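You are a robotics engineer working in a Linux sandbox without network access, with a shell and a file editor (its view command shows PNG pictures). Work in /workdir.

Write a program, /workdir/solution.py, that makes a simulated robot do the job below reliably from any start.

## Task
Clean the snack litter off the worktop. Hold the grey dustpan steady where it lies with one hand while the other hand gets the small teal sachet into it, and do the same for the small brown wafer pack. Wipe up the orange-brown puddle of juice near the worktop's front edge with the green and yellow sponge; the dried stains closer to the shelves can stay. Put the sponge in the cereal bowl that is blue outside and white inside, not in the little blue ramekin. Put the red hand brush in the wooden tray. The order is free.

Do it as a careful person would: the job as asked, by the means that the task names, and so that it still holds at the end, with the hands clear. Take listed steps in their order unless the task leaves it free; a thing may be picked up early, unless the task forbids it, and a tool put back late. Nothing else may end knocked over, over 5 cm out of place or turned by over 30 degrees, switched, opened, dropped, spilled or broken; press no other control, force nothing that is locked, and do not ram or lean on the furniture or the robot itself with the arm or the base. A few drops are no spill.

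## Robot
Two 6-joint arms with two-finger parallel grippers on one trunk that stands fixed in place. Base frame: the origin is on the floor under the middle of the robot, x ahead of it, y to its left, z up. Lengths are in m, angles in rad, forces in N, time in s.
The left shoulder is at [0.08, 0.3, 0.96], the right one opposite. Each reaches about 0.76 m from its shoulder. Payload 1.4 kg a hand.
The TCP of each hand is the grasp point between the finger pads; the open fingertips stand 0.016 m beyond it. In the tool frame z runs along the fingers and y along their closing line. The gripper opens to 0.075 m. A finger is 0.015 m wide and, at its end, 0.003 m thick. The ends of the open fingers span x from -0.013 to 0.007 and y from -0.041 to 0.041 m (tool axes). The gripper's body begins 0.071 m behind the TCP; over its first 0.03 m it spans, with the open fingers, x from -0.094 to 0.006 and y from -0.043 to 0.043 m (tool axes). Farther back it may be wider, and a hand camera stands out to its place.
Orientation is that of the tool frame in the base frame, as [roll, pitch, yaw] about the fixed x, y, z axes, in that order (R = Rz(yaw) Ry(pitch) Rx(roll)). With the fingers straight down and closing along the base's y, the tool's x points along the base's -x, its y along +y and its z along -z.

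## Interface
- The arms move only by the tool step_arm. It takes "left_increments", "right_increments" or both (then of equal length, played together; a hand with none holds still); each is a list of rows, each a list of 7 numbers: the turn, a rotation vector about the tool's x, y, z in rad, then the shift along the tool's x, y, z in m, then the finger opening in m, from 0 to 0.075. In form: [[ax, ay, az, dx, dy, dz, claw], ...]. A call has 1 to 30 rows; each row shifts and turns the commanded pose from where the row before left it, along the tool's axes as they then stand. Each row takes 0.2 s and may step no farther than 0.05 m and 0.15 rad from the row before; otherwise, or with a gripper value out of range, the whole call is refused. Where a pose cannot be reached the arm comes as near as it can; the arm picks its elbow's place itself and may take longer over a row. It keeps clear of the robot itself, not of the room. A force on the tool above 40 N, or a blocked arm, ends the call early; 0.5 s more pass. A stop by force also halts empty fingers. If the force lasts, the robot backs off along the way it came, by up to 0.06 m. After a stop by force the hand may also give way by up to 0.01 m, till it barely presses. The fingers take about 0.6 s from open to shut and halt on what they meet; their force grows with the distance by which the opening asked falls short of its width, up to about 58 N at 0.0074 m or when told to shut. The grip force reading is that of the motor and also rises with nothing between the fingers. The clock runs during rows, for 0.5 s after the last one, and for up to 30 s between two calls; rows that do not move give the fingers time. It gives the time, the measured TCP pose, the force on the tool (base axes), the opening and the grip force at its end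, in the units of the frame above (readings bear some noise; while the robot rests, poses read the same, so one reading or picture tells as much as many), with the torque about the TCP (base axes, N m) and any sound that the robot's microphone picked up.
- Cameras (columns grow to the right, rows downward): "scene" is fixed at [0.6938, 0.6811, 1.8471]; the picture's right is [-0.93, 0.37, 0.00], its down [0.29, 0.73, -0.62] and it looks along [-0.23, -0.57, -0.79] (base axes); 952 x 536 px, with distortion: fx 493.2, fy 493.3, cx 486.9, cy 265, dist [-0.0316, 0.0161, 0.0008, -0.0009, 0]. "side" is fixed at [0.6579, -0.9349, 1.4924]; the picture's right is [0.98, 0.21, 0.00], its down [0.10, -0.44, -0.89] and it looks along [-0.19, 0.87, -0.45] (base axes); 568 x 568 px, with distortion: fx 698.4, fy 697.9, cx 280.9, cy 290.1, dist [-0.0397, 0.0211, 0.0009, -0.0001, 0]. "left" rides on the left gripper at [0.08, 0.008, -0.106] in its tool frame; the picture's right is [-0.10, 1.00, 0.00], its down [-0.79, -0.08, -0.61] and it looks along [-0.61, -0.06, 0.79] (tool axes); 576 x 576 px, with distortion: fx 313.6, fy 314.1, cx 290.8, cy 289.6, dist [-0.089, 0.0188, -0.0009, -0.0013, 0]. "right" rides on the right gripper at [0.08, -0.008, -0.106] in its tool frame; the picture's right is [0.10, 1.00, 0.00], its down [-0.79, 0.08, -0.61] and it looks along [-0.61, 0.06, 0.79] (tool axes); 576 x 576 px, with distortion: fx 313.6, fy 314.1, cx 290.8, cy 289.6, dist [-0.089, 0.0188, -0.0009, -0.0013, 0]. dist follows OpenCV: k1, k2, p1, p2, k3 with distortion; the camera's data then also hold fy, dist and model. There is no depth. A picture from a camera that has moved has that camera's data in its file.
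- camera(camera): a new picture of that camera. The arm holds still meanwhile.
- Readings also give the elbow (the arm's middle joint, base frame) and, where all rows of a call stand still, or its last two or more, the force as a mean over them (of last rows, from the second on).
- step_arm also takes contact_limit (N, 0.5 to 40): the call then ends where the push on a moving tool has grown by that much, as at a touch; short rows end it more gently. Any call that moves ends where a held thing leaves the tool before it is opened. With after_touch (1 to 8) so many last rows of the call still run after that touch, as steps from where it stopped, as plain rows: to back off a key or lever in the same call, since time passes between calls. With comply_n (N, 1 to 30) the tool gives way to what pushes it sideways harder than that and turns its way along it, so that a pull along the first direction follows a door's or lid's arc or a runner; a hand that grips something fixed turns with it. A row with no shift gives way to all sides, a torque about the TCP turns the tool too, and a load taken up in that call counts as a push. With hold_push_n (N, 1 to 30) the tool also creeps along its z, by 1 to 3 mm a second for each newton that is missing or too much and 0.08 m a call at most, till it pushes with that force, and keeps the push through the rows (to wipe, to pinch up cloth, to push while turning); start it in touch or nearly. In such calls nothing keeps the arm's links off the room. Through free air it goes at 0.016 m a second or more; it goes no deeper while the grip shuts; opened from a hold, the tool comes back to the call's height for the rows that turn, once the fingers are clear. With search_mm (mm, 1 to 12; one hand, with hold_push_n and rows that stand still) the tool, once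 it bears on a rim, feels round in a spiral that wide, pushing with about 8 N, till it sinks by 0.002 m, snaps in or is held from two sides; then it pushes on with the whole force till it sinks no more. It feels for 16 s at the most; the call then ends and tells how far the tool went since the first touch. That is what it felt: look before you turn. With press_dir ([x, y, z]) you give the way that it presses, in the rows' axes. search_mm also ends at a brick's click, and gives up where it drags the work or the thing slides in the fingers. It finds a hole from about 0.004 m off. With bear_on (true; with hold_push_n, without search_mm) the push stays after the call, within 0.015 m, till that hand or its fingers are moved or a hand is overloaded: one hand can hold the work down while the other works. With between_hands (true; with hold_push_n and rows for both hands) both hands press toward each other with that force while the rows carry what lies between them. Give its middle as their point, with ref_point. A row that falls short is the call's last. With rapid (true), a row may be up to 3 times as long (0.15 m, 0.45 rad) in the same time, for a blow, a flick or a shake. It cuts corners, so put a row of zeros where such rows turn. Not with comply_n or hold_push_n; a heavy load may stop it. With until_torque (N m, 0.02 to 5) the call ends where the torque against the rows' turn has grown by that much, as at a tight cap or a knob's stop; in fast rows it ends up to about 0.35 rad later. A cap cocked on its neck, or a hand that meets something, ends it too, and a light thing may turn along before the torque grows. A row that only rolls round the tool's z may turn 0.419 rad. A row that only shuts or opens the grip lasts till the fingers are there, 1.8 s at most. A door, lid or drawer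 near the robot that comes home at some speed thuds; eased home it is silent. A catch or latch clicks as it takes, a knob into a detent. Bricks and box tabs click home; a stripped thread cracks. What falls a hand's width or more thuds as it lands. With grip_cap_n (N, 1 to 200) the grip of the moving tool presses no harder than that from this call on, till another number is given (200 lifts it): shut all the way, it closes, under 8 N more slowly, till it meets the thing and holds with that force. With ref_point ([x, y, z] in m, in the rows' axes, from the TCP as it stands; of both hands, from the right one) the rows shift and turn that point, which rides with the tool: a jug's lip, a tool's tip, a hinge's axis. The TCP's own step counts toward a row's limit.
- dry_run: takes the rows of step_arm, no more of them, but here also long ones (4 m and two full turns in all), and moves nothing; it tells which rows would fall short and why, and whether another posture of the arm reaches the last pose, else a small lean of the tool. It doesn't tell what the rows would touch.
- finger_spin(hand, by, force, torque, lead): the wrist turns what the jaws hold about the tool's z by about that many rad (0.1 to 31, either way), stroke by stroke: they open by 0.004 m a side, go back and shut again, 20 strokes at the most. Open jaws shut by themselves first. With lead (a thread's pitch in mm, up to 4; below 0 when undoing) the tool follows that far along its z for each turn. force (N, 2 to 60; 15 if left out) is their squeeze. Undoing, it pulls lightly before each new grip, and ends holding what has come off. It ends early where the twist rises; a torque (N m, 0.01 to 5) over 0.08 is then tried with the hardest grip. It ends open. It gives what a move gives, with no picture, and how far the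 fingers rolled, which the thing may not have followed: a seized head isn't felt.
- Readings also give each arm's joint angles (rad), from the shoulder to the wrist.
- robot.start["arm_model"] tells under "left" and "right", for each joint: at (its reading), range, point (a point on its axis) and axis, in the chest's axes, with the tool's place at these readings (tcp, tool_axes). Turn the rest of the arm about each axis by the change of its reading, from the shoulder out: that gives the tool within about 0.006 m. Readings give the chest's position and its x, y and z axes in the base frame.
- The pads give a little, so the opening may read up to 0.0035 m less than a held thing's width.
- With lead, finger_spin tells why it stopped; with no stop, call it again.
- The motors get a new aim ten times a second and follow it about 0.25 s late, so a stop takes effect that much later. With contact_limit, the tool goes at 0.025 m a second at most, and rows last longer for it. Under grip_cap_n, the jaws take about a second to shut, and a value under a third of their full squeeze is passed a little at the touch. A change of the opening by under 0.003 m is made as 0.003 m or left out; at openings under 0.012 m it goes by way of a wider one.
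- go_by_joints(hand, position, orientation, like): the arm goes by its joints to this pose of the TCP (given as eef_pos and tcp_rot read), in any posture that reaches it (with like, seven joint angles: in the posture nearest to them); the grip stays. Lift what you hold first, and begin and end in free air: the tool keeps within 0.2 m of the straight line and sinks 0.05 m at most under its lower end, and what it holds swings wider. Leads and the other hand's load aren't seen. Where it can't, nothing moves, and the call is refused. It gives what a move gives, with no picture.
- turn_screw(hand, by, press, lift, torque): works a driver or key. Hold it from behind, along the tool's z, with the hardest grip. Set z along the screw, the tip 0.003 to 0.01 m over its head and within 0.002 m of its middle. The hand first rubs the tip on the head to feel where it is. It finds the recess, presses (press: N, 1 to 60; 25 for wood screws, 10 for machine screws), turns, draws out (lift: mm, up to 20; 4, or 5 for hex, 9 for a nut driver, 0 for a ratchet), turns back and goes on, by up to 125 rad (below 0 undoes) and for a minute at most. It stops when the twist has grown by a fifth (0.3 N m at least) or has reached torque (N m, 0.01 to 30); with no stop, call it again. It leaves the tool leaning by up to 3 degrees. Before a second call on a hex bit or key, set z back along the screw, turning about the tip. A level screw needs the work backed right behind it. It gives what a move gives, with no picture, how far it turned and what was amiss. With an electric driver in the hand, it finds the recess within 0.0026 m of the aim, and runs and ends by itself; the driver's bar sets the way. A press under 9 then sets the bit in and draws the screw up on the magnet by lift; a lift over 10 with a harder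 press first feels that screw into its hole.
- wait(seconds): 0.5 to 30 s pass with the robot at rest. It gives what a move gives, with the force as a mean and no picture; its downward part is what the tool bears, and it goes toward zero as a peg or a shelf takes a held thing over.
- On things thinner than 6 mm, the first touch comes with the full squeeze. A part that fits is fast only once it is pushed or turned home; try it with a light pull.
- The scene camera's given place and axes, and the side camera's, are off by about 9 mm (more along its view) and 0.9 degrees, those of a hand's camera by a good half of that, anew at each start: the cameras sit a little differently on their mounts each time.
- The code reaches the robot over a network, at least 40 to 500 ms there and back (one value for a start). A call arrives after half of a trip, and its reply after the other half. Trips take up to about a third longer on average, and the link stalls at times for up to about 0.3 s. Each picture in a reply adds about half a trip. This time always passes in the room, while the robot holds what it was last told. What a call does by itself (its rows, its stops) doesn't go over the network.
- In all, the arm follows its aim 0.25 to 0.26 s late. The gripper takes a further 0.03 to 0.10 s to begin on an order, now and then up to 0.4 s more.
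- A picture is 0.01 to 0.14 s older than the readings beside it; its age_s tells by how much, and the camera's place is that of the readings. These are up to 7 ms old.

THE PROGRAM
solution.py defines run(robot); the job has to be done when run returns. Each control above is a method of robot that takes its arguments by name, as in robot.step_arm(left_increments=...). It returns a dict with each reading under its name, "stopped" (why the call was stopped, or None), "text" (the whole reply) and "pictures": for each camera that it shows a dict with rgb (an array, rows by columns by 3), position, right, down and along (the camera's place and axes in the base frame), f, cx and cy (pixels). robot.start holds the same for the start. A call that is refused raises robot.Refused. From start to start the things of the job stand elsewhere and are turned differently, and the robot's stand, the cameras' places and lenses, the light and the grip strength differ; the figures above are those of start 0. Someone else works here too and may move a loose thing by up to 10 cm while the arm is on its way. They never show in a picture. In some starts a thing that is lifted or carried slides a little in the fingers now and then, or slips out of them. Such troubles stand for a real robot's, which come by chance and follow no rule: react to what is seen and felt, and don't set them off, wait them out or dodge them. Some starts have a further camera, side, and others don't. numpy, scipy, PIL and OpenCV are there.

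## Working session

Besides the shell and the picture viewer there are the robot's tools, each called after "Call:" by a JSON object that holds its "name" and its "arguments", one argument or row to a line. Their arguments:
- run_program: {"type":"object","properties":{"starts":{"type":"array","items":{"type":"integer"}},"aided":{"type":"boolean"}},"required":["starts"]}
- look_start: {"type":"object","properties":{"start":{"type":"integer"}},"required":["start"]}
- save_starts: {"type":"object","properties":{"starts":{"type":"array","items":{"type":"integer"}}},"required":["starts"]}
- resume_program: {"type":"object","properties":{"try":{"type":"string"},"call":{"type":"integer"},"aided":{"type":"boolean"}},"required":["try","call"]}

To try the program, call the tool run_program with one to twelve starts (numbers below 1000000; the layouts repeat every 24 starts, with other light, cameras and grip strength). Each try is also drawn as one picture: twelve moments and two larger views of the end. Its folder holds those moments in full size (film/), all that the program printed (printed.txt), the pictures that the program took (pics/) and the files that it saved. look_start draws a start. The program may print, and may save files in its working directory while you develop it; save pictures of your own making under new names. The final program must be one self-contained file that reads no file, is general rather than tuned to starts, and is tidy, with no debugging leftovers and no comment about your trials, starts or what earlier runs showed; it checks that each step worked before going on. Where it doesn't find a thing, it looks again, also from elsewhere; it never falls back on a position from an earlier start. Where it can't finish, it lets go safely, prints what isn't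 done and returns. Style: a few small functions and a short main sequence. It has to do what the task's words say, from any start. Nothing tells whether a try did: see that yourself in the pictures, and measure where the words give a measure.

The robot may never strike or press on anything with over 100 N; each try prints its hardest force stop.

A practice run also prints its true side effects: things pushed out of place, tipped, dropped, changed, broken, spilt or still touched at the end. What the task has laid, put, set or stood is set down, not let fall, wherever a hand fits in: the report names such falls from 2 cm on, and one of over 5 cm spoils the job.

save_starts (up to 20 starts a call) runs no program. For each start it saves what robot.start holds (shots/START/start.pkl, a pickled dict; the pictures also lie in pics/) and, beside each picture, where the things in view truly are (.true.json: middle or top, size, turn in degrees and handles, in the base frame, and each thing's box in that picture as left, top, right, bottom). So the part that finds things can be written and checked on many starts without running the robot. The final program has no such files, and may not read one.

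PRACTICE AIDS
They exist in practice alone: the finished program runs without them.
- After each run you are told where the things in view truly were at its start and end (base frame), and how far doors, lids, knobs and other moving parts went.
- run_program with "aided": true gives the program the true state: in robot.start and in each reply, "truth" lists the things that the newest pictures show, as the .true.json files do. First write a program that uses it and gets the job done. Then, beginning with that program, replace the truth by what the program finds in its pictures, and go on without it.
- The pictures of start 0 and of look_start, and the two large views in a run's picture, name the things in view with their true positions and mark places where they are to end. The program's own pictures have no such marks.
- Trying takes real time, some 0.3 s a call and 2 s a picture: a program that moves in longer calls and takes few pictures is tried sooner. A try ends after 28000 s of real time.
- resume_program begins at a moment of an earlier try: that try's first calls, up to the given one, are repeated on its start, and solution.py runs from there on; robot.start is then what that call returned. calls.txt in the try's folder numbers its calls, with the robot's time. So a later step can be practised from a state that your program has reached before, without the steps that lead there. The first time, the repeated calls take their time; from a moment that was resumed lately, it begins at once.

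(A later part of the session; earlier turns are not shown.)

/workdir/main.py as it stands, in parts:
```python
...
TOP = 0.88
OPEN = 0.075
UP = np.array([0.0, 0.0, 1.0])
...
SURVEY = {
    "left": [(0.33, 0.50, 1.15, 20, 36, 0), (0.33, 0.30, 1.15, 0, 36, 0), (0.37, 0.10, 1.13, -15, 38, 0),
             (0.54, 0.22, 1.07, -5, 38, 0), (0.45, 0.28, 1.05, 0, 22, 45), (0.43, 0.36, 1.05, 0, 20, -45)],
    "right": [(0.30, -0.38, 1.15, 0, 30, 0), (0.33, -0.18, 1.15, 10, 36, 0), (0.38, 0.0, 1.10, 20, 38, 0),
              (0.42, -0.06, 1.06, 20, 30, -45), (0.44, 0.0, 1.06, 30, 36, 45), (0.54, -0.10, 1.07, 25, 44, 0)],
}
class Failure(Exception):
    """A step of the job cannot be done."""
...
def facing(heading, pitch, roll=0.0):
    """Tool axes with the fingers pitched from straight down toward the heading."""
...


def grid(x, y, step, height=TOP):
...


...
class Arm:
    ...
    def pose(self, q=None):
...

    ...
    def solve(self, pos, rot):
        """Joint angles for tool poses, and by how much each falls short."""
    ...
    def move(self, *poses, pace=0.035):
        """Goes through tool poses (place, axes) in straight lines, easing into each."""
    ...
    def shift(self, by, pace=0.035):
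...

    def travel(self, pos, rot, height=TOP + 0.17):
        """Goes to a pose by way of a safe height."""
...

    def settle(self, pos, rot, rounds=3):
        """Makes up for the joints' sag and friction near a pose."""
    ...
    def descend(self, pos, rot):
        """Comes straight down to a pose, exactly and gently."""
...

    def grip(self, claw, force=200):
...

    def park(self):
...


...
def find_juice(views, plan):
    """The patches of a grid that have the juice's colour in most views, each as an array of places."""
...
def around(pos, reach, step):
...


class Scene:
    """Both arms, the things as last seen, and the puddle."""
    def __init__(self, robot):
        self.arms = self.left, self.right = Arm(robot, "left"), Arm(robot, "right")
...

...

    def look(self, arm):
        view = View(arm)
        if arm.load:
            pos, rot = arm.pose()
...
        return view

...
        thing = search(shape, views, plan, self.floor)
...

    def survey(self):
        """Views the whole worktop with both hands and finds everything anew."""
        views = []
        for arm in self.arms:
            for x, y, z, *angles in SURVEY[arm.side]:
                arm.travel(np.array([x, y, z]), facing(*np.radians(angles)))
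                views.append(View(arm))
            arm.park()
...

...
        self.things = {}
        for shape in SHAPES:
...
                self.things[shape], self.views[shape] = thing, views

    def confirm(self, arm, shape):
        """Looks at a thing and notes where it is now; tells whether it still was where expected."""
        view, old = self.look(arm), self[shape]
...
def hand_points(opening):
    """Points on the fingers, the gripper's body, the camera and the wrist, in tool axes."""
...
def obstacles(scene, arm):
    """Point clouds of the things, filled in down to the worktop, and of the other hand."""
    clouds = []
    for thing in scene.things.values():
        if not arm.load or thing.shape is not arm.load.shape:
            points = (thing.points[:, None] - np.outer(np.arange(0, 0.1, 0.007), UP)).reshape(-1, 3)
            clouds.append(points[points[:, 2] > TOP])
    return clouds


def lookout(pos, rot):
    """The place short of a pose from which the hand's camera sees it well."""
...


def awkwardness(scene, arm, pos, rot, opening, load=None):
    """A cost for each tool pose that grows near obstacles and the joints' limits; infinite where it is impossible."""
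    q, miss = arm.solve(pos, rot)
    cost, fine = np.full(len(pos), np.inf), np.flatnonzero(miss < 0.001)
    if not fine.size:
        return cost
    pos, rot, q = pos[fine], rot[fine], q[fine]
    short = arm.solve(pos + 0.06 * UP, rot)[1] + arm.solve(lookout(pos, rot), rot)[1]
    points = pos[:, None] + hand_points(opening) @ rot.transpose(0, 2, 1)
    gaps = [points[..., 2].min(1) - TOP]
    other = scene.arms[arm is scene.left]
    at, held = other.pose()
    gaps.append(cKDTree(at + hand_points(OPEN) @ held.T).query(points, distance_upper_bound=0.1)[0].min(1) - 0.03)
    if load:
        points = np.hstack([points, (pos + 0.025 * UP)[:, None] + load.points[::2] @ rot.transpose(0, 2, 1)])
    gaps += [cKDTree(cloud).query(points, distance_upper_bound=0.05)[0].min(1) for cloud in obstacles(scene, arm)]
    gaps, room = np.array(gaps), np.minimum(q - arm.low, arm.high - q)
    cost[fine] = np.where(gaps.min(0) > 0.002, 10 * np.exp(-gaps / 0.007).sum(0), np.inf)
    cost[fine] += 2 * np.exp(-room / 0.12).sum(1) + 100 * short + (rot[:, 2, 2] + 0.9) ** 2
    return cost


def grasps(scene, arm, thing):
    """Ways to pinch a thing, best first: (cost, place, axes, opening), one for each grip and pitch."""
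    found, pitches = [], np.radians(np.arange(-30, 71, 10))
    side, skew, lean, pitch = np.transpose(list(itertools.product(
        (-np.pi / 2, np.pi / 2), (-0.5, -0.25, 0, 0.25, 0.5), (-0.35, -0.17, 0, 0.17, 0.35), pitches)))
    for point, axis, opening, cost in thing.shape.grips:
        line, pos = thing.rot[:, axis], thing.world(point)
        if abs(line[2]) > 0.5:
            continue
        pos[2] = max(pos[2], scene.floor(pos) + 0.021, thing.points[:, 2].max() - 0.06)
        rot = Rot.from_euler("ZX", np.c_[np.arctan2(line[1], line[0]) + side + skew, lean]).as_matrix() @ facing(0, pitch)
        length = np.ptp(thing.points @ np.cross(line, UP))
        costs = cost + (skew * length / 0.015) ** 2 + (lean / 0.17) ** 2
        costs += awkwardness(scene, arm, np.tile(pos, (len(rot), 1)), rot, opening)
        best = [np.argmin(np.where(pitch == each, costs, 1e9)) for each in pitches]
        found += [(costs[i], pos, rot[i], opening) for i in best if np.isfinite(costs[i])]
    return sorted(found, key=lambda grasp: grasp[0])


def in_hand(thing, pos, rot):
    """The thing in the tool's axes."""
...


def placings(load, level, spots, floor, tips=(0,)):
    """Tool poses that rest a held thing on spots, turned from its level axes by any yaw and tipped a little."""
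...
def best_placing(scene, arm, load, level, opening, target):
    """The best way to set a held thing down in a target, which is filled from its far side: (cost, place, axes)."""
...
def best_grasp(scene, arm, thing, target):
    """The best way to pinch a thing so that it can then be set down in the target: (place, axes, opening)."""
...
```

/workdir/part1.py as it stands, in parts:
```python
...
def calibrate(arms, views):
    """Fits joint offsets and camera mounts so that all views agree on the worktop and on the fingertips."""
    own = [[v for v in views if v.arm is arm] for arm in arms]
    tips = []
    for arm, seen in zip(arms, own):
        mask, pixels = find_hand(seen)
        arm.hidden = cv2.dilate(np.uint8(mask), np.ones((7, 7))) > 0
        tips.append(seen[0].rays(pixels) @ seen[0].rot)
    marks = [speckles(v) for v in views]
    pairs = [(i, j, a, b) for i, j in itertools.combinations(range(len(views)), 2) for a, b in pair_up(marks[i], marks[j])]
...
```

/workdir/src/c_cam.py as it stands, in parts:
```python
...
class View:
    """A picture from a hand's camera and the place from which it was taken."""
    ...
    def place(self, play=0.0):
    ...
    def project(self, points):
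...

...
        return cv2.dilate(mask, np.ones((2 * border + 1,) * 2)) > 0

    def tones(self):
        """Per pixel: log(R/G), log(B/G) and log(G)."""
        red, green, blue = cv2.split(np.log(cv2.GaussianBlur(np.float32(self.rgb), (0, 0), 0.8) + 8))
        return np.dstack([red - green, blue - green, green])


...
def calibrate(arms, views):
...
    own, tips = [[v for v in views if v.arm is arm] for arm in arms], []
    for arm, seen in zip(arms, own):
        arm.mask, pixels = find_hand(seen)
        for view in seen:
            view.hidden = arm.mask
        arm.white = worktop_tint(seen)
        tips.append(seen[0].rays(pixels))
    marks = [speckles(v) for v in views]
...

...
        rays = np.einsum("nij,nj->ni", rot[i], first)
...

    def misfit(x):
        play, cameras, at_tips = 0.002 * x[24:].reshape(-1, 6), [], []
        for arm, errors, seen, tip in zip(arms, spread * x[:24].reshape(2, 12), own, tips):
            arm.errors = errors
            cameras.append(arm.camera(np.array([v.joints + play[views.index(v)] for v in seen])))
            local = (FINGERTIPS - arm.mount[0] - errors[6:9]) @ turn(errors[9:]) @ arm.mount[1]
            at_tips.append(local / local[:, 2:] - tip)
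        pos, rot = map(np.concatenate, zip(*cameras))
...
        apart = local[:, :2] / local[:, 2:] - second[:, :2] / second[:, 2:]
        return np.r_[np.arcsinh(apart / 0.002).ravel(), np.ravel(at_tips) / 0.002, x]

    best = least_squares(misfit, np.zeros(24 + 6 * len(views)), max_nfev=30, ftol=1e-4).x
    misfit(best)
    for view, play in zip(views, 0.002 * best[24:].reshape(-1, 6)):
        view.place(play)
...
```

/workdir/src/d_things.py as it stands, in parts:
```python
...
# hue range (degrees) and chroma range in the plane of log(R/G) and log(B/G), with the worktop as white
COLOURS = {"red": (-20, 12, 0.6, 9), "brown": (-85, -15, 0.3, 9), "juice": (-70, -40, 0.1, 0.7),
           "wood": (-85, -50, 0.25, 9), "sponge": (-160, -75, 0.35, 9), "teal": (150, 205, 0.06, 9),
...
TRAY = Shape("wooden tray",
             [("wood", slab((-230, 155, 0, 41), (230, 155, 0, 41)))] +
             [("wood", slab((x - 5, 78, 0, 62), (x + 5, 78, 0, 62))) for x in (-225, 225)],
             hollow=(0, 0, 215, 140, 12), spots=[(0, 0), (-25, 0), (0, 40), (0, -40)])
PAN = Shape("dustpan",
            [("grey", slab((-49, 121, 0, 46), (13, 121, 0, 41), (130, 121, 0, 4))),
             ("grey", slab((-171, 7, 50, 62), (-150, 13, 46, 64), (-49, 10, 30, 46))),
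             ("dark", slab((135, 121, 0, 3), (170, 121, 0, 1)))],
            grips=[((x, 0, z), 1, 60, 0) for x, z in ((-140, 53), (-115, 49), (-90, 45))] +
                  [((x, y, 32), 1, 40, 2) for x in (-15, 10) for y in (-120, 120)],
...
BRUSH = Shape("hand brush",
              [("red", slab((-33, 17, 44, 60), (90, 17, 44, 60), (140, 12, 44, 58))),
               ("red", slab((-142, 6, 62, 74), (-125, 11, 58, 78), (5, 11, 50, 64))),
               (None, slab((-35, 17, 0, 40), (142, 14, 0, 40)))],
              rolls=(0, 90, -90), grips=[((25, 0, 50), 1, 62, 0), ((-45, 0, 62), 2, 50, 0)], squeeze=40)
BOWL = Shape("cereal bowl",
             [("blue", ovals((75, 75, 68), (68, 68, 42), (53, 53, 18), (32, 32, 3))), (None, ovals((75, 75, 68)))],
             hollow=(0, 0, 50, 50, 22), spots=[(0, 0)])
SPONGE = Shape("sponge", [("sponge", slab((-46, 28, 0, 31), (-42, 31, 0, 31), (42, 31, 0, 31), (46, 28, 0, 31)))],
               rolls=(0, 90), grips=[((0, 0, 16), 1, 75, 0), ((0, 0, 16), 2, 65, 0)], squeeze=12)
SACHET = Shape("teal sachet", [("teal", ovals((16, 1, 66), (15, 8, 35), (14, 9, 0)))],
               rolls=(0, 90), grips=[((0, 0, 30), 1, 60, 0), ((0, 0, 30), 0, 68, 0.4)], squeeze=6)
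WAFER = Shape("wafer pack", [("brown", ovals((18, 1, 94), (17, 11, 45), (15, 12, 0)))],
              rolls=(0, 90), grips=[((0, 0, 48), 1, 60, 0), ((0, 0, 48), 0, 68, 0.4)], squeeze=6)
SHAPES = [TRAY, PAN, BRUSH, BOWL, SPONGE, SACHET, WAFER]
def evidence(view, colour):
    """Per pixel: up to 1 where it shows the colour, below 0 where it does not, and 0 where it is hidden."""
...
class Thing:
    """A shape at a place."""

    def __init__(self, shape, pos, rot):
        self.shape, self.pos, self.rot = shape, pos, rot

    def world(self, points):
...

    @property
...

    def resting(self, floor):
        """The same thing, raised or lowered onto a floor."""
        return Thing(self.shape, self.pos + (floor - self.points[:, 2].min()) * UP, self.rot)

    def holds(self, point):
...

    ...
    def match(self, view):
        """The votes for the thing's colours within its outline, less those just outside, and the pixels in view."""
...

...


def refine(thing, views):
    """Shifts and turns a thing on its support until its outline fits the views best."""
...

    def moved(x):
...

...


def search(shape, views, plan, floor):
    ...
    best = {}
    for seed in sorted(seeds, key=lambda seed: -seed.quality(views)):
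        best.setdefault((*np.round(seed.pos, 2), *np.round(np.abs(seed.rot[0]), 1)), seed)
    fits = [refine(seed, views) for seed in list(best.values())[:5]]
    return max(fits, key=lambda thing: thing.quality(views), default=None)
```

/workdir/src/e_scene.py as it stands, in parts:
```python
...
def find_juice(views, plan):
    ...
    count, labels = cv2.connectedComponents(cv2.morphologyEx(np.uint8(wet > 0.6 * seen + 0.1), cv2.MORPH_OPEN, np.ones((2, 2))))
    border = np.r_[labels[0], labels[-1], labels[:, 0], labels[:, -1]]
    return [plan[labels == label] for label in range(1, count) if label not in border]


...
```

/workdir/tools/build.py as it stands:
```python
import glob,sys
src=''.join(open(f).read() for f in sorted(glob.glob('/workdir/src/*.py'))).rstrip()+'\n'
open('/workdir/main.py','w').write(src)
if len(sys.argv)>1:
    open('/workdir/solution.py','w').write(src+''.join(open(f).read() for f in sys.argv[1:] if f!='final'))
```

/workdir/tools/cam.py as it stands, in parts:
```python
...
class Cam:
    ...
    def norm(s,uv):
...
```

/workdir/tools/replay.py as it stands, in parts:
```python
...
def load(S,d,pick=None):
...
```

```bash
cd /workdir && python3 - <<'E'
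p='src/c_cam.py';s=open(p).read()
s=s.replace('''    """Fits joint offsets and camera mounts so that all views agree on the worktop and on the fingertips."""''',
'''    """Fits joint offsets and camera mounts so that all views agree on the worktop; returns its front edge."""''')
s=s.replace('''    def misfit(x):
''','''    def on_worktop(pos, rot):
        rays = np.einsum("nij,nj->ni", rot[i], first)
        return pos[i] + rays * (TOP - pos[i, 2:]) / rays[:, 2:]

    def misfit(x):
''').replace('''        rays = np.einsum("nij,nj->ni", rot[i], first)
        spots = pos[i] + rays * (TOP - pos[i, 2:]) / rays[:, 2:]
        local = np.einsum("nji,nj->ni", rot[j], spots - pos[j])
''','''        local = np.einsum("nji,nj->ni", rot[j], on_worktop(pos, rot) - pos[j])
''').replace('''        view.place(play)
''','''        view.place(play)
    return np.percentile(on_worktop(np.array([v.pos for v in views]), np.array([v.rot for v in views]))[:, 0], 0.5)
''')
open(p,'w').write(s)
p='src/d_things.py';s=open(p).read()
s=s.replace('''    def cover(self, view, border):
        """The mask of the pixels on and around the thing."""
        mask = np.zeros(view.hidden.shape, np.uint8)
        cv2.fillConvexPoly(mask, cv2.convexHull(np.int32(view.project(self.world(self.shape.points)))), 1)
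        return cv2.dilate(mask, np.ones((2 * border + 1,) * 2)) > 0

''','')
s=s.replace('''    def resting(self, floor):''','''    @property
    def points(self):
        return self.world(self.shape.points)

    def resting(self, floor):''').replace("self.world(self.shape.points)[:, 2].min()","self.points[:, 2].min()")
old=s[s.index('    def rate(self'):s.index('def refine')]
s=s.replace(old,'''    def quality(self, views):
        """The mean vote over the views; drawn toward 0 where little of the thing is in view."""
        score, area = sum(self.match(v) * (np.linalg.norm(self.pos - v.pos) / v.focal[0]) ** 2 for v in views)
        return score / (area + 0.1 * len(views) * np.sort(self.shape.size)[1:].prod())


''')
s=s.replace("-seed.rate(views)[0]","-seed.quality(views)").replace("thing.rate(views)[0]","thing.quality(views)")
open(p,'w').write(s)
p='src/c_cam.py';s=open(p).read()
s=s.replace('''    def tones(self):''','''    def cover(self, points, border):
        """The mask of the pixels within and just around the outline of some points."""
        mask = cv2.fillConvexPoly(np.zeros(self.rgb.shape[:2], np.uint8), cv2.convexHull(np.int32(self.project(points))), 1)
        return cv2.dilate(mask, np.ones((2 * border + 1,) * 2)) > 0

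    def tones(self):''')
open(p,'w').write(s)
p='src/f_plan.py';s=open(p).read()
s=s.replace("thing.world(thing.shape.points)","thing.points").replace("load.world(load.shape.points[::2])","load.points[::2]").replace("load.world(load.shape.points)","load.points").replace("thing.shape.points @ thing.rot.T @","thing.points @")
open(p,'w').write(s)
p='src/e_scene.py';s=open(p).read()
s=s[:s.index('    def look(self')]+'''    def look(self, arm):
        view = View(arm)
        if arm.load:
            pos, rot = arm.pose()
            view.hidden = view.hidden | view.cover(pos + arm.load.points @ rot.T, 20)
        return view

    def search(self, shape, views, plan, least):
        """The shape's best fit within a grid of places, if it is of a least quality."""
        if shape is WAFER:
            also_brown = [self.things[other].points for other in (TRAY, BRUSH) if other in self.things] + self.juice
            for view, points in itertools.product(views, also_brown):
                votes = evidence(view, "brown")
                votes[view.cover(points, 5) & (votes > 0)] = -0.1
        thing = search(shape, views, plan, self.floor)
        return thing if thing and thing.quality(views) > least else None

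    def survey(self):
        """Views the whole worktop with both hands and finds everything anew."""
        views = []
        for arm in self.arms:
            for x, y, z, *angles in SURVEY[arm.side]:
                arm.travel(np.array([x, y, z]), facing(*np.radians(angles)))
                views.append(View(arm))
            arm.park()
        self.edge = self.edge or calibrate(self.arms, views)
        self.interpret(views)

    def interpret(self, views):
        patches = find_juice(views, grid((self.edge, self.edge + 0.22), (-0.1, 0.7), 0.002))
        self.juice = self.juice or sorted((p for p in patches if len(p) > 200), key=len)[-1:]
        self.things = {}
        for shape in SHAPES:
            plan = grid((self.edge - 0.02, self.edge + 0.47), (-0.6, 0.2) if shape is TRAY else (-0.6, 0.72), 0.005)
            if thing := self.search(shape, views, plan, -0.1):
                self.things[shape], self.views[shape] = thing, views

    def confirm(self, arm, shape):
        """Looks at a thing and notes where it is now; tells whether it still was where expected."""
        view, old = self.look(arm), self[shape]
        new = self.search(shape, [view], around(old.pos, 0.16, 0.004), 0.1)
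        if new is None:
            raise Failure(f"the {shape.name} is not where it was")
        stayed = old.quality([view]) > 0.7 * new.quality([view])
        self.views[shape] = [view] + self.views[shape] * stayed
        self.things[shape] = refine(old, [view] + self.views[shape]) if stayed else new
        return stayed


'''
s=s.replace("self.things, self.views, self.puddle = {}, {}, None","self.things, self.views, self.juice, self.edge = {}, {}, [], None")
open(p,'w').write(s)
E
python3 tools/build.py
cat > tools/rp.py <<'E'
"""offline helpers for main.py on the survey logs"""
import sys,pickle,time,os;sys.path[:0]=['/workdir','/workdir/tools']
import numpy as np,cv2,main as S
from replay import load;from mont import mont
np.set_printoptions(suppress=True,precision=3,linewidth=170)
NAMES={'teal sachet':'mint sachet'}
STARTS=(0,1,2,3,4,7,8,10,12,15,19,21)
def get(s):
    d=f'runs/005_start{s}';r,arms,views,T=load(S,d)
    sc=S.Scene(r);sc.arms=sc.left,sc.right=arms
    if not os.path.exists(d+'/cal2.pkl'):
        e=S.calibrate(arms,views);pickle.dump((e,[(a.errors,a.mask,a.white) for a in arms],[(v.pos,v.rot) for v in views]),open(d+'/cal2.pkl','wb'))
    sc.edge,A,V=pickle.load(open(d+'/cal2.pkl','rb'))
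    for a,x in zip(arms,A): a.errors,a.mask,a.white=x
    for v,x in zip(views,V): v.pos,v.rot=x;v.hidden=v.arm.mask
    return sc,views,T
def draw(v,things,rows=330):
    im=v.rgb[...,::-1].copy()
    for t in things:
        for _,rings in t.shape.parts:
            cv2.polylines(im,[cv2.convexHull(np.int32(16*v.project(t.world(np.vstack(rings)))))],True,(0,255,255),1,cv2.LINE_AA,4)
    return im[:rows]
E
cat > /tmp/p2.py <<'E'
import sys;sys.path[:0]=['/workdir/tools']
from rp import *
np.set_printoptions(precision=0)
for s in map(int,sys.argv[1:]):
    sc,views,T=get(s);out=[];sc.interpret(views)
    for sh in S.SHAPES:
        th=sc.things.get(sh);tt=T[NAMES.get(sh.name,sh.name)]
        if not th: out.append(sh.name+' NONE');continue
        yaw=np.degrees(np.arctan2(th.rot[1,0],th.rot[0,0]))-tt.get('yaw',0);yaw=(yaw+90)%180-90
        out.append(f"{sh.name[-4:]}{(th.pos-tt['centre'])[:2]*1000}{'' if sh in(S.BOWL,S.SPONGE) else f'y{yaw:.0f}'} q{th.quality(views):.2f}{' LY' if th.rot[2,2]<.5 else ''}")
    print(s,f"e{sc.edge-T['wooden tray']['centre'][0]+.235:.3f}",*out,*[f'{len(p)} {p.mean(0)[:2]*1000}' for p in sc.juice],sep='|',flush=True)
    pickle.dump(({k.name:(t.pos,t.rot) for k,t in sc.things.items()},sc.juice),open(f'/tmp/th{s}.pkl','wb'))
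E
export OMP_NUM_THREADS=1; (python3 /tmp/p2.py 0 1 2 3 4 7 > /tmp/o1 2>&1 & python3 /tmp/p2.py 8 10 12 15 19 21 > /tmp/o2 2>&1; wait); cat /tmp/o1 /tmp/o2
```

```text
0|e0.007|tray[ 1. -6.]y-1 q0.63|tpan[ 5. -5.]y-0 q0.48|rush[-1. -5.]y-1 q0.51|bowl[13. -0.] q0.36|onge[ 6. -2.] q0.56|chet[ 3. -2.]y-8 q0.40|pack[ 8. -5.]y-22 q0.34|809 [451. 297.]
1|e0.011|tray[ -5. -20.]y-2 q0.67|tpan[  5. -19.]y-1 q0.43|rush[  3. -16.]y-2 q0.50|bowl[ 20. -18.] q0.34|onge[ 16. -14.] q0.73|chet[ 11. -17.]y-1 q0.37|pack[ -70. -830.]y-74 q0.32 LY|970 [457. 284.]
2|e0.042|tray[ 7. -8.]y-2 q0.60|tpan[-4. -6.]y-1 q0.41|rush[-13.  -6.]y-0 q0.46|bowl[ 8. -5.] q0.17|onge[ 4. -5.] q0.67|chet[ 1. -6.]y-3 q0.34|pack[-1. -5.]y6 q0.17|840 [399. 243.]
3|e0.032|tray[ 13. -10.]y-2 q0.54|tpan[  3. -11.]y-2 q0.42|rush[  3. -12.]y-3 q0.31|bowl[18. -8.] q0.11|onge[17. -8.] q0.57|chet[  9. -12.]y-0 q0.06|pack[-238.  246.]y-2 q0.14 LY|975 [406. 144.]
4|e0.026|tray[  7. -14.]y-1 q0.62|tpan[ 16. -17.]y-1 q0.32|rush[ 14. -10.]y-2 q0.44|bowl[ 28. -10.] q0.26|onge[ 21. -10.] q0.43|chet[ 18. -11.]y1 q0.28|pack[ 19. -14.]y-7 q0.34|990 [464. 241.]
7|e0.000|tray[-5. -5.]y-0 q0.63|tpan[-4. -6.]y-0 q0.40|rush[-1. -3.]y-0 q0.46|bowl[ 4. -1.] q0.28|onge[-3. -2.] q0.50|chet[-5. -2.]y-10 q0.24|pack[-2. -3.]y16 q0.14|994 [442. 247.]
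8|e0.002|tray[-3. -6.]y-1 q0.63|tpan[ 7. -8.]y-1 q0.56|rush[ 2. -5.]y-0 q0.46|bowl[10. -5.] q0.28|onge[ 6. -6.] q0.50|chet[ 2. -6.]y3 q0.33|pack[ 2. -6.]y14 q0.36|850 [500. 241.]
10|e-0.003|tray[-12. -11.]y-2 q0.63|tpan[-7. -9.]y-1 q0.43|rush[-5. -8.]y-1 q0.46|bowl[ 5. -7.] q0.30|onge[ 2. -5.] q0.73|chet[-2. -9.]y4 q0.24|pack[ -1. -11.]y-4 q0.27|991 [444. 243.]
12|e0.003|tray[ -4. -10.]y-1 q0.67|tpan[ 2. -9.]y-1 q0.49|rush[ -2. -11.]y-2 q0.50|bowl[14. -4.] q0.32|onge[ 7. -6.] q0.58|chet[ 4. -8.]y-6 q0.26|pack[ 183. -945.]y48 q0.34 LY|988 [450. 293.]
15|e0.009|tray[13.  5.]y-0 q0.69|tpan[5. 7.]y0 q0.48|rush[8. 5.]y1 q0.51|bowl[ 5. 15.] q0.32|onge[0. 6.] q0.50|chet[3. 6.]y3 q0.27|pack[ 102. -796.]y67 q0.32 LY|868 [450. 353.]
19|e0.008|tray[ 6. -0.]y0 q0.63|tpan[ 1. -2.]y1 q0.34|rush[1. 2.]y0 q0.47|bowl[6. 6.] q0.31|onge[-2.  2.] q0.77|chet[0. 2.]y-0 q0.25|pack[-1.  3.]y6 q0.40|863 [447. 199.]
21|e0.005|tray[11. 12.]y1 q0.73|tpan[ 1. 11.]y1 q0.40|rush[ 6. 11.]y1 q0.49|bowl[ 0. 26.] q0.31|onge[-13.  15.] q0.40|chet[-6. 15.]y2 q0.28|pack[  -6. -813.]y42 q0.34 LY|876 [441. 360.]
```

```bash
cd /workdir && python3 - <<'E'
p='src/e_scene.py';s=open(p).read()
s=s.replace('''    border = np.r_[labels[0], labels[-1], labels[:, 0], labels[:, -1]]
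    return [plan[labels == label] for label in range(1, count) if label not in border]''','''    return [plan[labels == label] for label in range(1, count)]''')
s=s.replace('''        patches = find_juice(views, grid((self.edge, self.edge + 0.22), (-0.1, 0.7), 0.002))
        self.juice = self.juice or sorted((p for p in patches if len(p) > 200), key=len)[-1:]
''','''        patches = find_juice(views, grid((self.edge - 0.02, self.edge + 0.22), (-0.1, 0.7), 0.002))
        puddles = [p for p in patches if len(p) > 200 and p[:, 0].mean() > self.edge + 0.025]
        self.juice = self.juice or sorted(puddles, key=len)[-1:]
''')
s=s.replace("(-0.6, 0.2) if shape is TRAY else (-0.6, 0.72)","(-0.7, 0.25) if shape in SHAPES[:3] else (-0.2, 0.75)")
open(p,'w').write(s)
p='src/d_things.py';s=open(p).read()
s=s.replace('"brown": (-85, -15','"brown": (-75, -15')
open(p,'w').write(s)
E
cat > src/g_job.py <<'E'
# ---------------------------------------------------------------- handling

def safe_height(scene, arm, pos, rot):
    """The tool's height at which the hand and its load pass over everything on the way to a pose."""
    here, held = arm.pose()
    points = np.vstack([hand_points(OPEN), *([arm.load.points] if arm.load else [])])
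    hang = -min((points @ held[2]).min(), (points @ rot[2]).min())
    way, cloud = cKDTree(np.linspace(here[:2], pos[:2], 20)), np.vstack(obstacles(scene, arm))
    return cloud[way.query(cloud[:, :2])[0] < 0.17, 2].max(initial=TOP + 0.02) + hang + 0.025


def go_over(scene, arm, pos, rot):
    height = safe_height(scene, arm, pos, rot)
    arm.travel(np.r_[pos[:2], max(pos[2], height)], rot, height)


def approach(scene, arm, shape, plan):
    """Goes to where a planned pose is in view, and plans again for as long as the thing turns out to have moved."""
    for _ in range(3):
        before, (pos, rot, *rest) = scene[shape], plan()
        go_over(scene, arm, lookout(pos, rot), rot)
        if scene.confirm(arm, shape):
            change = scene[shape].rot @ before.rot.T if shape is not BOWL else np.eye(3)
            return (scene[shape].pos + change @ (pos - before.pos), change @ rot, *rest)
    raise Failure(f"the {shape.name} does not stay in its place")


def pinch(scene, arm, shape, target=None):
    """Closes the hand on a thing where it lies."""
    pos, rot, arm.claw = approach(scene, arm, shape, lambda: best_grasp(scene, arm, scene[shape], target))
    go_over(scene, arm, pos, rot)
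    arm.descend(pos, rot)
    arm.settle(pos, rot)
    arm.width = arm.claw
    arm.grip(0.0, shape.squeeze)
    if arm.opening < 0.004 and shape is not PAN:
        raise Failure(f"the fingers closed beside the {shape.name}")


def pick_up(scene, arm, shape, target):
    pinch(scene, arm, shape, target)
    arm.load = in_hand(scene[shape], *arm.pose())
    arm.shift(0.04 * UP, pace=0.015)


def let_go(arm):
    arm.load = None
    arm.grip(arm.width)
    arm.shift(0.05 * UP, pace=0.015)


def put_in(scene, arm, target):
    """Sets the held thing down in a target."""
    shape = arm.load.shape

    def plan():
        cost, pos, rot = best_placing(scene, arm, arm.load, scene[shape].rot, arm.width, scene[target])
        if not np.isfinite(cost):
            raise Failure(f"there is no room for the {shape.name} in the {target.name}")
        return pos, rot

    pos, rot = plan() if target is PAN else approach(scene, arm, target, plan)
    go_over(scene, arm, pos, rot)
    arm.descend(pos - 0.002 * UP, rot)
    arm.settle(pos - 0.002 * UP, rot, rounds=1)
    scene.things[shape] = Thing(shape, pos + rot @ arm.load.pos, rot @ arm.load.rot)
    scene.views[shape] = []
    let_go(arm)
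    go_over(scene, arm, lookout(pos, rot), rot)
    scene.confirm(arm, shape)
    if not scene[target].holds(scene[shape].pos):
        raise Failure(f"the {shape.name} did not stay in the {target.name}")


def wipe(scene, arm):
    """Wipes the puddle with the held sponge."""
    wet = np.vstack(scene.juice)
    pos, rot, costs = placings(arm.load, scene[SPONGE].rot, [wet.mean(0)], TOP)
    costs += awkwardness(scene, arm, pos, rot, arm.opening, arm.load)
    pos, rot = pos[costs.argmin()], rot[costs.argmin()]
    for depth in (0.004, 0.008, 0.012):
        go_over(scene, arm, pos, rot)
        arm.descend(pos, rot)
        arm.settle(pos, rot, rounds=1)
        arm.shift(-depth * UP, pace=0.008)
        at, held = arm.pose(arm.aim)
        arm.move(*[(at + [x, y, 0], held) for x, y in ((0.03, 0), (-0.03, 0), (0, 0))], pace=0.02)
        go_over(scene, arm, lookout(pos, rot), rot)
        left = find_juice([scene.look(arm)], around(pos, 0.07, 0.002))
        print("left", [len(p) for p in left])


# ---------------------------------------------------------------- the job

def run(robot):
    scene = Scene(robot)
    scene.survey()
    pick_up(scene, scene.right, BRUSH, scene[TRAY])
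    put_in(scene, scene.right, TRAY)
    pinch(scene, scene.right, PAN)
    for shape in sorted((SACHET, WAFER), key=lambda shape: scene[shape].pos[0]):
        pick_up(scene, scene.left, shape, scene[PAN])
        put_in(scene, scene.left, PAN)
    let_go(scene.right)
    scene.right.park()
    pick_up(scene, scene.left, SPONGE, scene[BOWL])
    wipe(scene, scene.left)
    put_in(scene, scene.left, BOWL)
    scene.left.park()
E
python3 tools/build.py
cat > /tmp/p4.py <<'E'
import sys;sys.path[:0]=['/workdir/tools']
from rp import *
np.set_printoptions(precision=0)
def desc(arm,pos,rot):
    z=rot[:,2];return f"p{np.degrees(np.arccos(-z[2])):.0f} h{np.degrees(np.arctan2(z[1],z[0])):.0f} l{np.degrees(np.arcsin(rot[2,1])):.0f}"
for s in map(int,sys.argv[1:]):
    sc,views,T=get(s);out=[];sc.interpret(views)
    for a in sc.arms: a.reply=dict(a.reply);a.reply[a.side+'_joint angles']=np.insert(a.solve(np.array([.3,1.35*a.points[0,1],1.1]),S.facing(0,.45))[0][0],2,0)
    L,R=sc.arms
    for arm,sh,tg in[(R,S.BRUSH,S.TRAY),(R,S.PAN,None)]+[(L,x,S.PAN) for x in sorted((S.SACHET,S.WAFER),key=lambda x:sc[x].pos[0])]+[(L,S.SPONGE,S.BOWL)]:
        t=time.time();th=sc[sh]
        try: pos,rot,op=S.best_grasp(sc,arm,th,tg and sc[tg])
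        except S.Failure as e: out.append(str(e));continue
        c=S.awkwardness(sc,arm,pos[None],rot[None],op)[0]
        o=f"{sh.name[-5:]} {desc(arm,pos,rot)} o{op*1000:.0f} c{c:.1f}"
        if tg:
            arm.load=S.in_hand(th,pos,rot);c,p2,r2=S.best_placing(sc,arm,arm.load,th.rot,op,sc[tg])
            sc.things[sh]=S.Thing(sh,p2+r2@arm.load.pos,r2@arm.load.rot);arm.load=None
            o+=f" > {desc(arm,p2,r2)} {(sc[sh].pos-sc[tg].pos)[:2]*1000} c{c+8*np.linalg.norm(p2-arm.points[0]):.1f}"
        else: arm.reply[arm.side+'_joint angles']=np.insert(arm.solve(pos,rot)[0][0],2,0);o+=str((pos-th.pos)@th.rot*1000)
        out.append(o+f" {time.time()-t:.0f}s")
    print(s,*out,sep='|',flush=True)
E
export OMP_NUM_THREADS=1; (python3 /tmp/p4.py 0 1 2 3 4 7 > /tmp/o1 2>&1 & python3 /tmp/p4.py 8 10 12 15 19 21 > /tmp/o2 2>&1; wait); cat /tmp/o1 /tmp/o2
```

```text
0|brush p30 h-5 l0 o62 c5.2 > p30 h-5 l0 [ -0. -40.] c0.0 1s|stpan p30 h-0 l0 o60 c0.9[-140.   -0.   21.] 1s|achet p50 h-80 l0 o60 c2.1 > p50 h-65 l0 [50. 50.] c1.4 1s| pack p60 h-2 l0 o68 c8.7 > p50 h-62 l0 [ 50. -50.] c4.0 1s|ponge p40 h-46 l0 o75 c9.4 > p40 h-1 l0 [0. 0.] c4.5 0s
1|brush p30 h-2 l0 o62 c5.1 > p30 h-2 l0 [-25.   1.] c0.0 1s|stpan p30 h-1 l0 o60 c0.9[-114.    0.   17.] 1s|achet p50 h-27 l0 o60 c2.2 > p50 h-72 l0 [51. 49.] c1.5 1s|there is no room to grip the wafer pack|ponge p40 h-29 l0 o75 c9.4 > p60 h-14 l0 [0. 0.] c7.4 0s
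2|brush p30 h5 l0 o62 c3.7 > p30 h5 l0 [25. -1.] c0.0 1s|stpan p30 h-1 l0 o60 c0.9[-90.  -0.  13.] 1s|achet p50 h-80 l0 o60 c2.5 > p50 h-80 l0 [ 49. -51.] c6.5 1s| pack p30 h13 l0 o60 c2.8 > p40 h-77 l0 [51. 49.] c7.1 1s|ponge p50 h99 l0 o75 c8.7 > p40 h39 l0 [0. 0.] c3.5 0s
3|brush p40 h4 l0 o62 c5.1 > p40 h4 l0 [ -1. -40.] c0.0 1s|stpan p30 h-5 l0 o60 c0.9[-89.  -0.  13.] 1s|achet p50 h-7 l0 o60 c9.3 > p50 h-82 l0 [54. 46.] c7.1 1s| pack p44 h-1 l-20 o60 c15.0 > p53 h-70 l-20 [54. 46.] c15.8 1s|ponge p30 h-34 l0 o75 c9.8 > p30 h-19 l0 [0. 0.] c2.0 1s
4|brush p40 h-2 l0 o62 c3.8 > p40 h-2 l0 [25. -1.] c0.1 1s|stpan p40 h2 l0 o60 c0.9[-140.   -0.   21.] 1s|there is no room to grip the teal sachet| pack p60 h21 l0 o60 c4.1 > p60 h-54 l0 [13. 50.] c5.9 1s|ponge p40 h67 l0 o75 c9.6 > p50 h7 l0 [0. 0.] c7.4 0s
7|brush p40 h-0 l0 o62 c5.7 > p40 h-0 l0 [25. -0.] c0.0 1s|stpan p30 h-0 l0 o60 c0.9[-90.   0.  13.] 1s|achet p50 h-83 l0 o68 c2.0 > p50 h-68 l0 [50. 50.] c6.7 1s| pack p50 h-6 l0 o60 c6.0 > p50 h-81 l0 [50. 50.] c23.8 1s|ponge p40 h54 l0 o75 c9.4 > p50 h9 l0 [0. 0.] c5.3 0s
8|brush p40 h-0 l0 o62 c4.2 > p40 h-0 l0 [-25.   1.] c0.0 1s|stpan p50 h-2 l0 o40 c2.1[ 11. 120.   0.] 1s|achet p50 h-53 l0 o60 c2.8 > p50 h-68 l0 [-48.  52.] c1.5 1s| pack p50 h-35 l0 o60 c7.8 > p50 h-20 l0 [-13.  51.] c3.3 1s|ponge p30 h106 l0 o75 c14.5 > p40 h1 l0 [0. 0.] c4.4 0s
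10|brush p30 h-1 l0 o62 c3.2 > p30 h-1 l0 [ 1. 40.] c0.1 1s|stpan p30 h-2 l0 o60 c0.9[-90.   0.  13.] 1s|achet p40 h-8 l0 o60 c9.5 > p40 h-68 l0 [51. 49.] c5.3 1s| pack p60 h-30 l0 o60 c4.2 > p40 h-75 l0 [ 49. -51.] c12.0 0s|ponge p30 h-49 l0 o75 c10.2 > p30 h-4 l0 [0. 0.] c2.1 1s
12|brush p40 h0 l0 o62 c4.4 > p40 h0 l0 [ -1. -40.] c0.0 1s|stpan p30 h-1 l0 o60 c0.9[-114.    0.   17.] 1s| pack p50 h-3 l0 o60 c0.9 > p50 h-63 l0 [51. 49.] c1.5 1s|achet p50 h28 l0 o60 c2.4 > p50 h-77 l0 [ 49. -51.] c11.9 1s|ponge p40 h82 l0 o75 c9.4 > p50 h37 l0 [0. 0.] c5.4 0s
15|brush p40 h5 l0 o62 c4.6 > p40 h5 l0 [25. -0.] c0.0 1s|stpan p40 h0 l0 o60 c0.9[-139.    0.   21.] 1s|achet p50 h-28 l0 o60 c1.8 > p50 h-73 l0 [ 50. -50.] c2.1 1s| pack p50 h-7 l0 o60 c2.1 > p50 h-67 l0 [50. 50.] c0.6 1s|ponge p50 h96 l0 o75 c8.7 > p40 h36 l0 [0. 0.] c3.6 0s
19|brush p40 h-2 l0 o62 c1.9 > p40 h-2 l0 [ -0. -40.] c0.0 1s|stpan p30 h3 l0 o60 c0.9[-90.   0.  13.] 1s| pack p50 h-6 l0 o60 c1.4 > p50 h-66 l0 [48. 52.] c13.6 1s|achet p40 h34 l0 o68 c4.3 > p50 h-71 l0 [48. 52.] c16.2 1s|ponge p50 h91 l0 o75 c8.7 > p40 h-14 l0 [0. 0.] c3.7 0s
21|brush p40 h1 l0 o62 c9.4 > p40 h1 l0 [-1. 40.] c0.0 1s|stpan p40 h2 l0 o60 c0.9[-139.   -0.   21.] 1s|achet p50 h-51 l0 o60 c1.8 > p50 h-66 l0 [49. 51.] c1.3 1s| pack p60 h4 l0 o60 c3.4 > p50 h-56 l0 [ 51. -49.] c5.0 1s|ponge p40 h70 l0 o75 c9.4 > p60 h25 l0 [0. 0.] c7.6 0s
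```

```bash
cd /workdir && cat > tools/dev.py <<'E'


# ---- development shim
import pickle as _pk, traceback as _tb, time as _time
_run, _log, _trace, _n = run, [], [], [0]
def _t(*a): _trace.append(" ".join(str(x) for x in a))
def _mm(x): return np.round(1000 * np.asarray(x)).astype(int).tolist()
class _Spy:
    def __init__(s, r): s.r, s.start, s.Refused = r, r.start, r.Refused
    def __getattr__(s, name):
        def call(**k):
            out = getattr(s.r, name)(**k)
            _log.append((name, k, out))
            if out.get("stopped"): _t("  STOP", len(_log), out["stopped"])
            return out
        return call
def _desc(rot):
    z = rot[:, 2]; return f"p{np.degrees(np.arccos(-z[2])):.0f} h{np.degrees(np.arctan2(z[1], z[0])):.0f} l{np.degrees(np.arcsin(rot[2, 1])):.0f}"
def _wrap(owner, name, after):
    f = getattr(owner, name) if isinstance(owner, type) else owner[name]
    def g(*a, **k):
        try: out = f(*a, **k)
        except Failure as e:
            if not getattr(e, "seen", 0): _t("  FAIL", len(_log), name, e); e.seen = 1
            raise
        after(out, *a, **k); return out
    setattr(owner, name, g) if isinstance(owner, type) else owner.__setitem__(name, g)
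def _draw(v, things, name):
    im = v.rgb[..., ::-1].copy(); im[v.hidden, 0] = np.minimum(im[v.hidden, 0].astype(int) + 25, 255)
    for t, c in things:
        for _, rings in t.shape.parts:
            cv2.polylines(im, [cv2.convexHull(np.int32(16 * v.project(t.world(np.vstack(rings)))))], True, c, 1, cv2.LINE_AA, 4)
    cv2.imwrite(f"o{len(_log):03d}_{name}.jpg", im[:400])
_last = {}
_wrap(Scene, "look", lambda v, *a: _last.update(v=v))
_confirm = Scene.confirm
def _conf(s, arm, shape):
    old = s[shape]
    try: out = _confirm(s, arm, shape)
    except Failure as e:
        _draw(_last["v"], [(old, (0, 0, 255))], shape.name[-5:]); _t("  LOST", len(_log), shape.name, f"{old.quality([_last['v']]):.2f}"); e.seen = 1; raise
    v, new = _last["v"], s[shape]; one = refine(new, [v])
    _draw(v, [(old, (0, 255, 255)), (new, (0, 255, 0))], shape.name[-5:])
    _t(len(_log), "see", shape.name, "ok" if out else "MOVED", _mm(new.pos), "d", _mm(new.pos - old.pos)[:2], "one", _mm(one.pos - new.pos)[:2], f"q{old.quality([v]):.2f}/{new.quality([v]):.2f}/{one.quality([v]):.2f}", "LY" * int(new.rot[2, 2] < .5))
    return out
Scene.confirm = _conf
_wrap(Scene, "interpret", lambda o, s, v: _t(len(_log), "survey", *[f"{k.name[-5:]}{_mm(t.pos)[:2]}{'LY' * int(t.rot[2, 2] < .5)}" for k, t in s.things.items()], [len(p) for p in s.juice]))
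_wrap(Arm, "settle", lambda o, a, pos, rot, **k: _t(len(_log), "settle", a.side[0], _desc(rot), "err", _mm(a.pose()[0] - pos), "aim", _mm(a.pose(a.aim)[0] - pos), "F", np.round(a.reply[a.side + "_ft_force"]).tolist()))
_wrap(Arm, "grip", lambda o, a, *r, **k: _t(len(_log), "grip", a.side[0], r, _mm(a.opening), a.reply[a.side + "_finger_force"]))
def run(robot):
    try: _run(_Spy(robot))
    except Exception: print(_tb.format_exc()[-700:])
    _pk.dump((robot.start, _log), open("log.pkl", "wb"))
    open("trace.txt", "w").write("\n".join(_trace) + "\n")
    print(*[l[:90] for l in _trace if l.startswith("  ") or "MOVED" in l][:8], sep="\n")
E
python3 tools/build.py tools/dev.py
```

```text
(no output)
```

Call:
{"name": "run_program", "arguments": {
  "starts": [0]
}}

```text
start 0: the program ran to its end; ended at 65 s after 28 calls; force stops 0; side effects: sponge was laid on the spill, not wiped over it; picture: runs/006_start0/film.png
truly, at the start (base frame, m): dustpan middle [0.542, 0.05, 0.912], turned 0.0 degrees; mint sachet middle [0.44, 0.212, 0.913], turned -101.0 degrees; wafer pack middle [0.757, 0.257, 0.927], turned -99.0 degrees; sponge middle [0.457, 0.441, 0.896]; cereal bowl middle [0.648, 0.385, 0.914], turned -84.0 degrees; hand brush middle [0.507, -0.133, 0.919], turned 176.0 degrees; wooden tray middle [0.585, -0.33, 0.911], turned 0.0 degrees; flour scoop middle [0.48, -0.6, 0.901], turned -70.0 degrees
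truly, at the end (base frame, m): dustpan middle [0.542, 0.05, 0.912], turned 0.0 degrees; mint sachet middle [0.44, 0.212, 0.913], turned -101.0 degrees; wafer pack middle [0.757, 0.257, 0.927], turned -99.0 degrees; sponge middle [0.457, 0.441, 0.896]; cereal bowl middle [0.648, 0.385, 0.914], turned -84.0 degrees; hand brush middle [0.507, -0.133, 0.919], turned 176.0 degrees; wooden tray middle [0.585, -0.33, 0.911], turned 0.0 degrees; fruit chew pouch middle [0.864, -0.134, 0.988], turned -93.0 degrees; kitchen scale tare button middle [0.664, 0.535, 0.899], slid to -0.0 (shut 0.0, open 0.002)
truly, parts that move: kitchen scale tare button slides from 0 (shut) to 2 (open) mm: -0 at the start, -0 to -0 on the way, -0 at the end
n.py", line 662, in pinch
    pos, rot, arm.claw = approach(scene, arm, shape, lambda: best_grasp(scene, arm, scene[shape], target))
                         ~~~~~~~~^^^^^^^^^^^^^^^^^^^^^^^^^^^^^^^^^^^^^^^^^^^^^^^^^^^^^^^^^^^^^^^^^^^^^^^^^
  File "solution.py", line 654, in approach
    if scene.confirm(arm, shape):
       ~~~~~~~~~~~~~^^^^^^^^^^^^
  File "solution.py", line 780, in _conf
    try: out = _confirm(s, arm, shape)
               ~~~~~~~~^^^^^^^^^^^^^^^
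  File "solution.py", line 527, in confirm
    self.views[shape] = [view] + self.views[shape] * stayed
                                 ~~~~~~~~~~~~~~~~~~^~~~~~~~
TypeError: can't multiply sequence by non-int of type 'numpy.bool'
```

```bash
cd /workdir && sed -i 's/        self.views\[shape\] = \[view\] + self.views\[shape\] \* stayed/        self.views[shape] = [view] + (self.views[shape] if stayed else [])/' src/e_scene.py && python3 tools/build.py tools/dev.py && wc -l main.py
```

```text
741 main.py
```

Call:
{"name": "run_program", "arguments": {
  "starts": [0]
}}

```text
start 0: the program ran to its end; ended at 131 s after 69 calls; force stops 0; side effects: dustpan is still touched; sponge was laid on the spill, not wiped over it; picture: runs/007_start0/film.png
truly, at the start (base frame, m): dustpan middle [0.542, 0.05, 0.912], turned 0.0 degrees; mint sachet middle [0.44, 0.212, 0.913], turned -101.0 degrees; wafer pack middle [0.757, 0.257, 0.927], turned -99.0 degrees; sponge middle [0.457, 0.441, 0.896]; cereal bowl middle [0.648, 0.385, 0.914], turned -84.0 degrees; hand brush middle [0.507, -0.133, 0.919], turned 176.0 degrees; wooden tray middle [0.585, -0.33, 0.911], turned 0.0 degrees; flour scoop middle [0.48, -0.6, 0.901], turned -70.0 degrees
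truly, at the end (base frame, m): dustpan middle [0.543, 0.051, 0.912], turned 0.0 degrees; mint sachet middle [0.44, 0.212, 0.913], turned -101.0 degrees; wafer pack middle [0.757, 0.257, 0.927], turned -99.0 degrees; sponge middle [0.457, 0.441, 0.896]; cereal bowl middle [0.648, 0.385, 0.914], turned -84.0 degrees; hand brush middle [0.612, -0.331, 0.928], turned 176.0 degrees; wooden tray middle [0.585, -0.33, 0.911], turned 0.0 degrees; cracker bag middle [0.877, 0.252, 0.994], turned -90.0 degrees
truly, parts that move: kitchen scale tare button slides from 0 (shut) to 2 (open) mm: -0 at the start, -0 to -0 on the way, -0 at the end; dial turns from 0 (shut) to 355 (open) degrees: 0 at the start, 0 to 0 on the way, 0 at the end
~~^^^^^^^^^^^^^
  File "solution.py", line 734, in run
    pick_up(scene, scene.left, shape, scene[PAN])
    ~~~~~~~^^^^^^^^^^^^^^^^^^^^^^^^^^^^^^^^^^^^^^
  File "solution.py", line 673, in pick_up
    pinch(scene, arm, shape, target)
    ~~~~~^^^^^^^^^^^^^^^^^^^^^^^^^^^
  File "solution.py", line 662, in pinch
    pos, rot, arm.claw = approach(scene, arm, shape, lambda: best_grasp(scene, arm, scene[shape], target))
                         ~~~~~~~~^^^^^^^^^^^^^^^^^^^^^^^^^^^^^^^^^^^^^^^^^^^^^^^^^^^^^^^^^^^^^^^^^^^^^^^^^
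  File "solution.py", line 657, in approach
    raise Failure(f"the {shape.name} does not stay in its place")
<run_path>.Failure: the teal sachet does not stay in its place

65 see teal sachet MOVED [445, 162, 913] d [1, -48] one [0, 0] q0.13/0.44/0.45 
67 see teal sachet MOVED [436, 192, 913] d [-9, 30] one [0, 0] q-0.37/0.20/0.20 
69 see teal sachet MOVED [440, 187, 913] d [4, -6] one [0, 0] q0.15/0.34/0.34
```

```bash
cd /workdir && cat runs/007_start0/trace.txt && python3 tools/mont.py view/a.png 4 0.8 runs/007_start0/o*.jpg
```

```text
26 survey  tray[587, -336] stpan[548, 46] brush[508, -138]  bowl[661, 385] ponge[464, 440] achet[444, 210]  pack[765, 252] [811]
28 see hand brush ok [508, -138, 919] d [0, 0] one [-17, 2] q0.70/0.70/0.69 
32 settle r p30 h-5 l0 err [0, 1, 0] aim [1, 0, -5] F [-3.0, -1.0, 1.0]
36 settle r p30 h-5 l0 err [0, 0, -1] aim [0, -1, -3] F [1.0, -1.0, -0.0]
37 grip r (0.0, 40) 36 35.1
40 see wooden tray ok [586, -336, 911] d [0, 0] one [5, 0] q0.61/0.61/0.62 
45 settle r p30 h-5 l-0 err [0, 0, 5] aim [7, -1, 14] F [-12.0, 1.0, -6.0]
47 settle r p30 h-5 l-0 err [1, 0, 0] aim [5, -2, 14] F [6.0, 0.0, -0.0]
48 grip r (0.062,) 62 0.1
51 see hand brush ok [608, -335, 931] d [-4, 1] one [0, 0] q0.68/0.68/0.68 
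53 see dustpan ok [548, 47, 912] d [0, 0] one [2, 0] q0.35/0.35/0.36 
58 settle r p30 h-0 l0 err [0, 0, 2] aim [1, -1, 7] F [4.0, 6.0, 2.0]
62 settle r p30 h-0 l0 err [0, 1, 3] aim [4, 1, 0] F [-3.0, -3.0, -2.0]
63 grip r (0.0, 15) 22 12.3
65 see teal sachet MOVED [445, 162, 913] d [1, -48] one [0, 0] q0.13/0.44/0.45 
67 see teal sachet MOVED [436, 192, 913] d [-9, 30] one [0, 0] q-0.37/0.20/0.20 
69 see teal sachet MOVED [440, 187, 913] d [4, -6] one [0, 0] q0.15/0.34/0.34 
```

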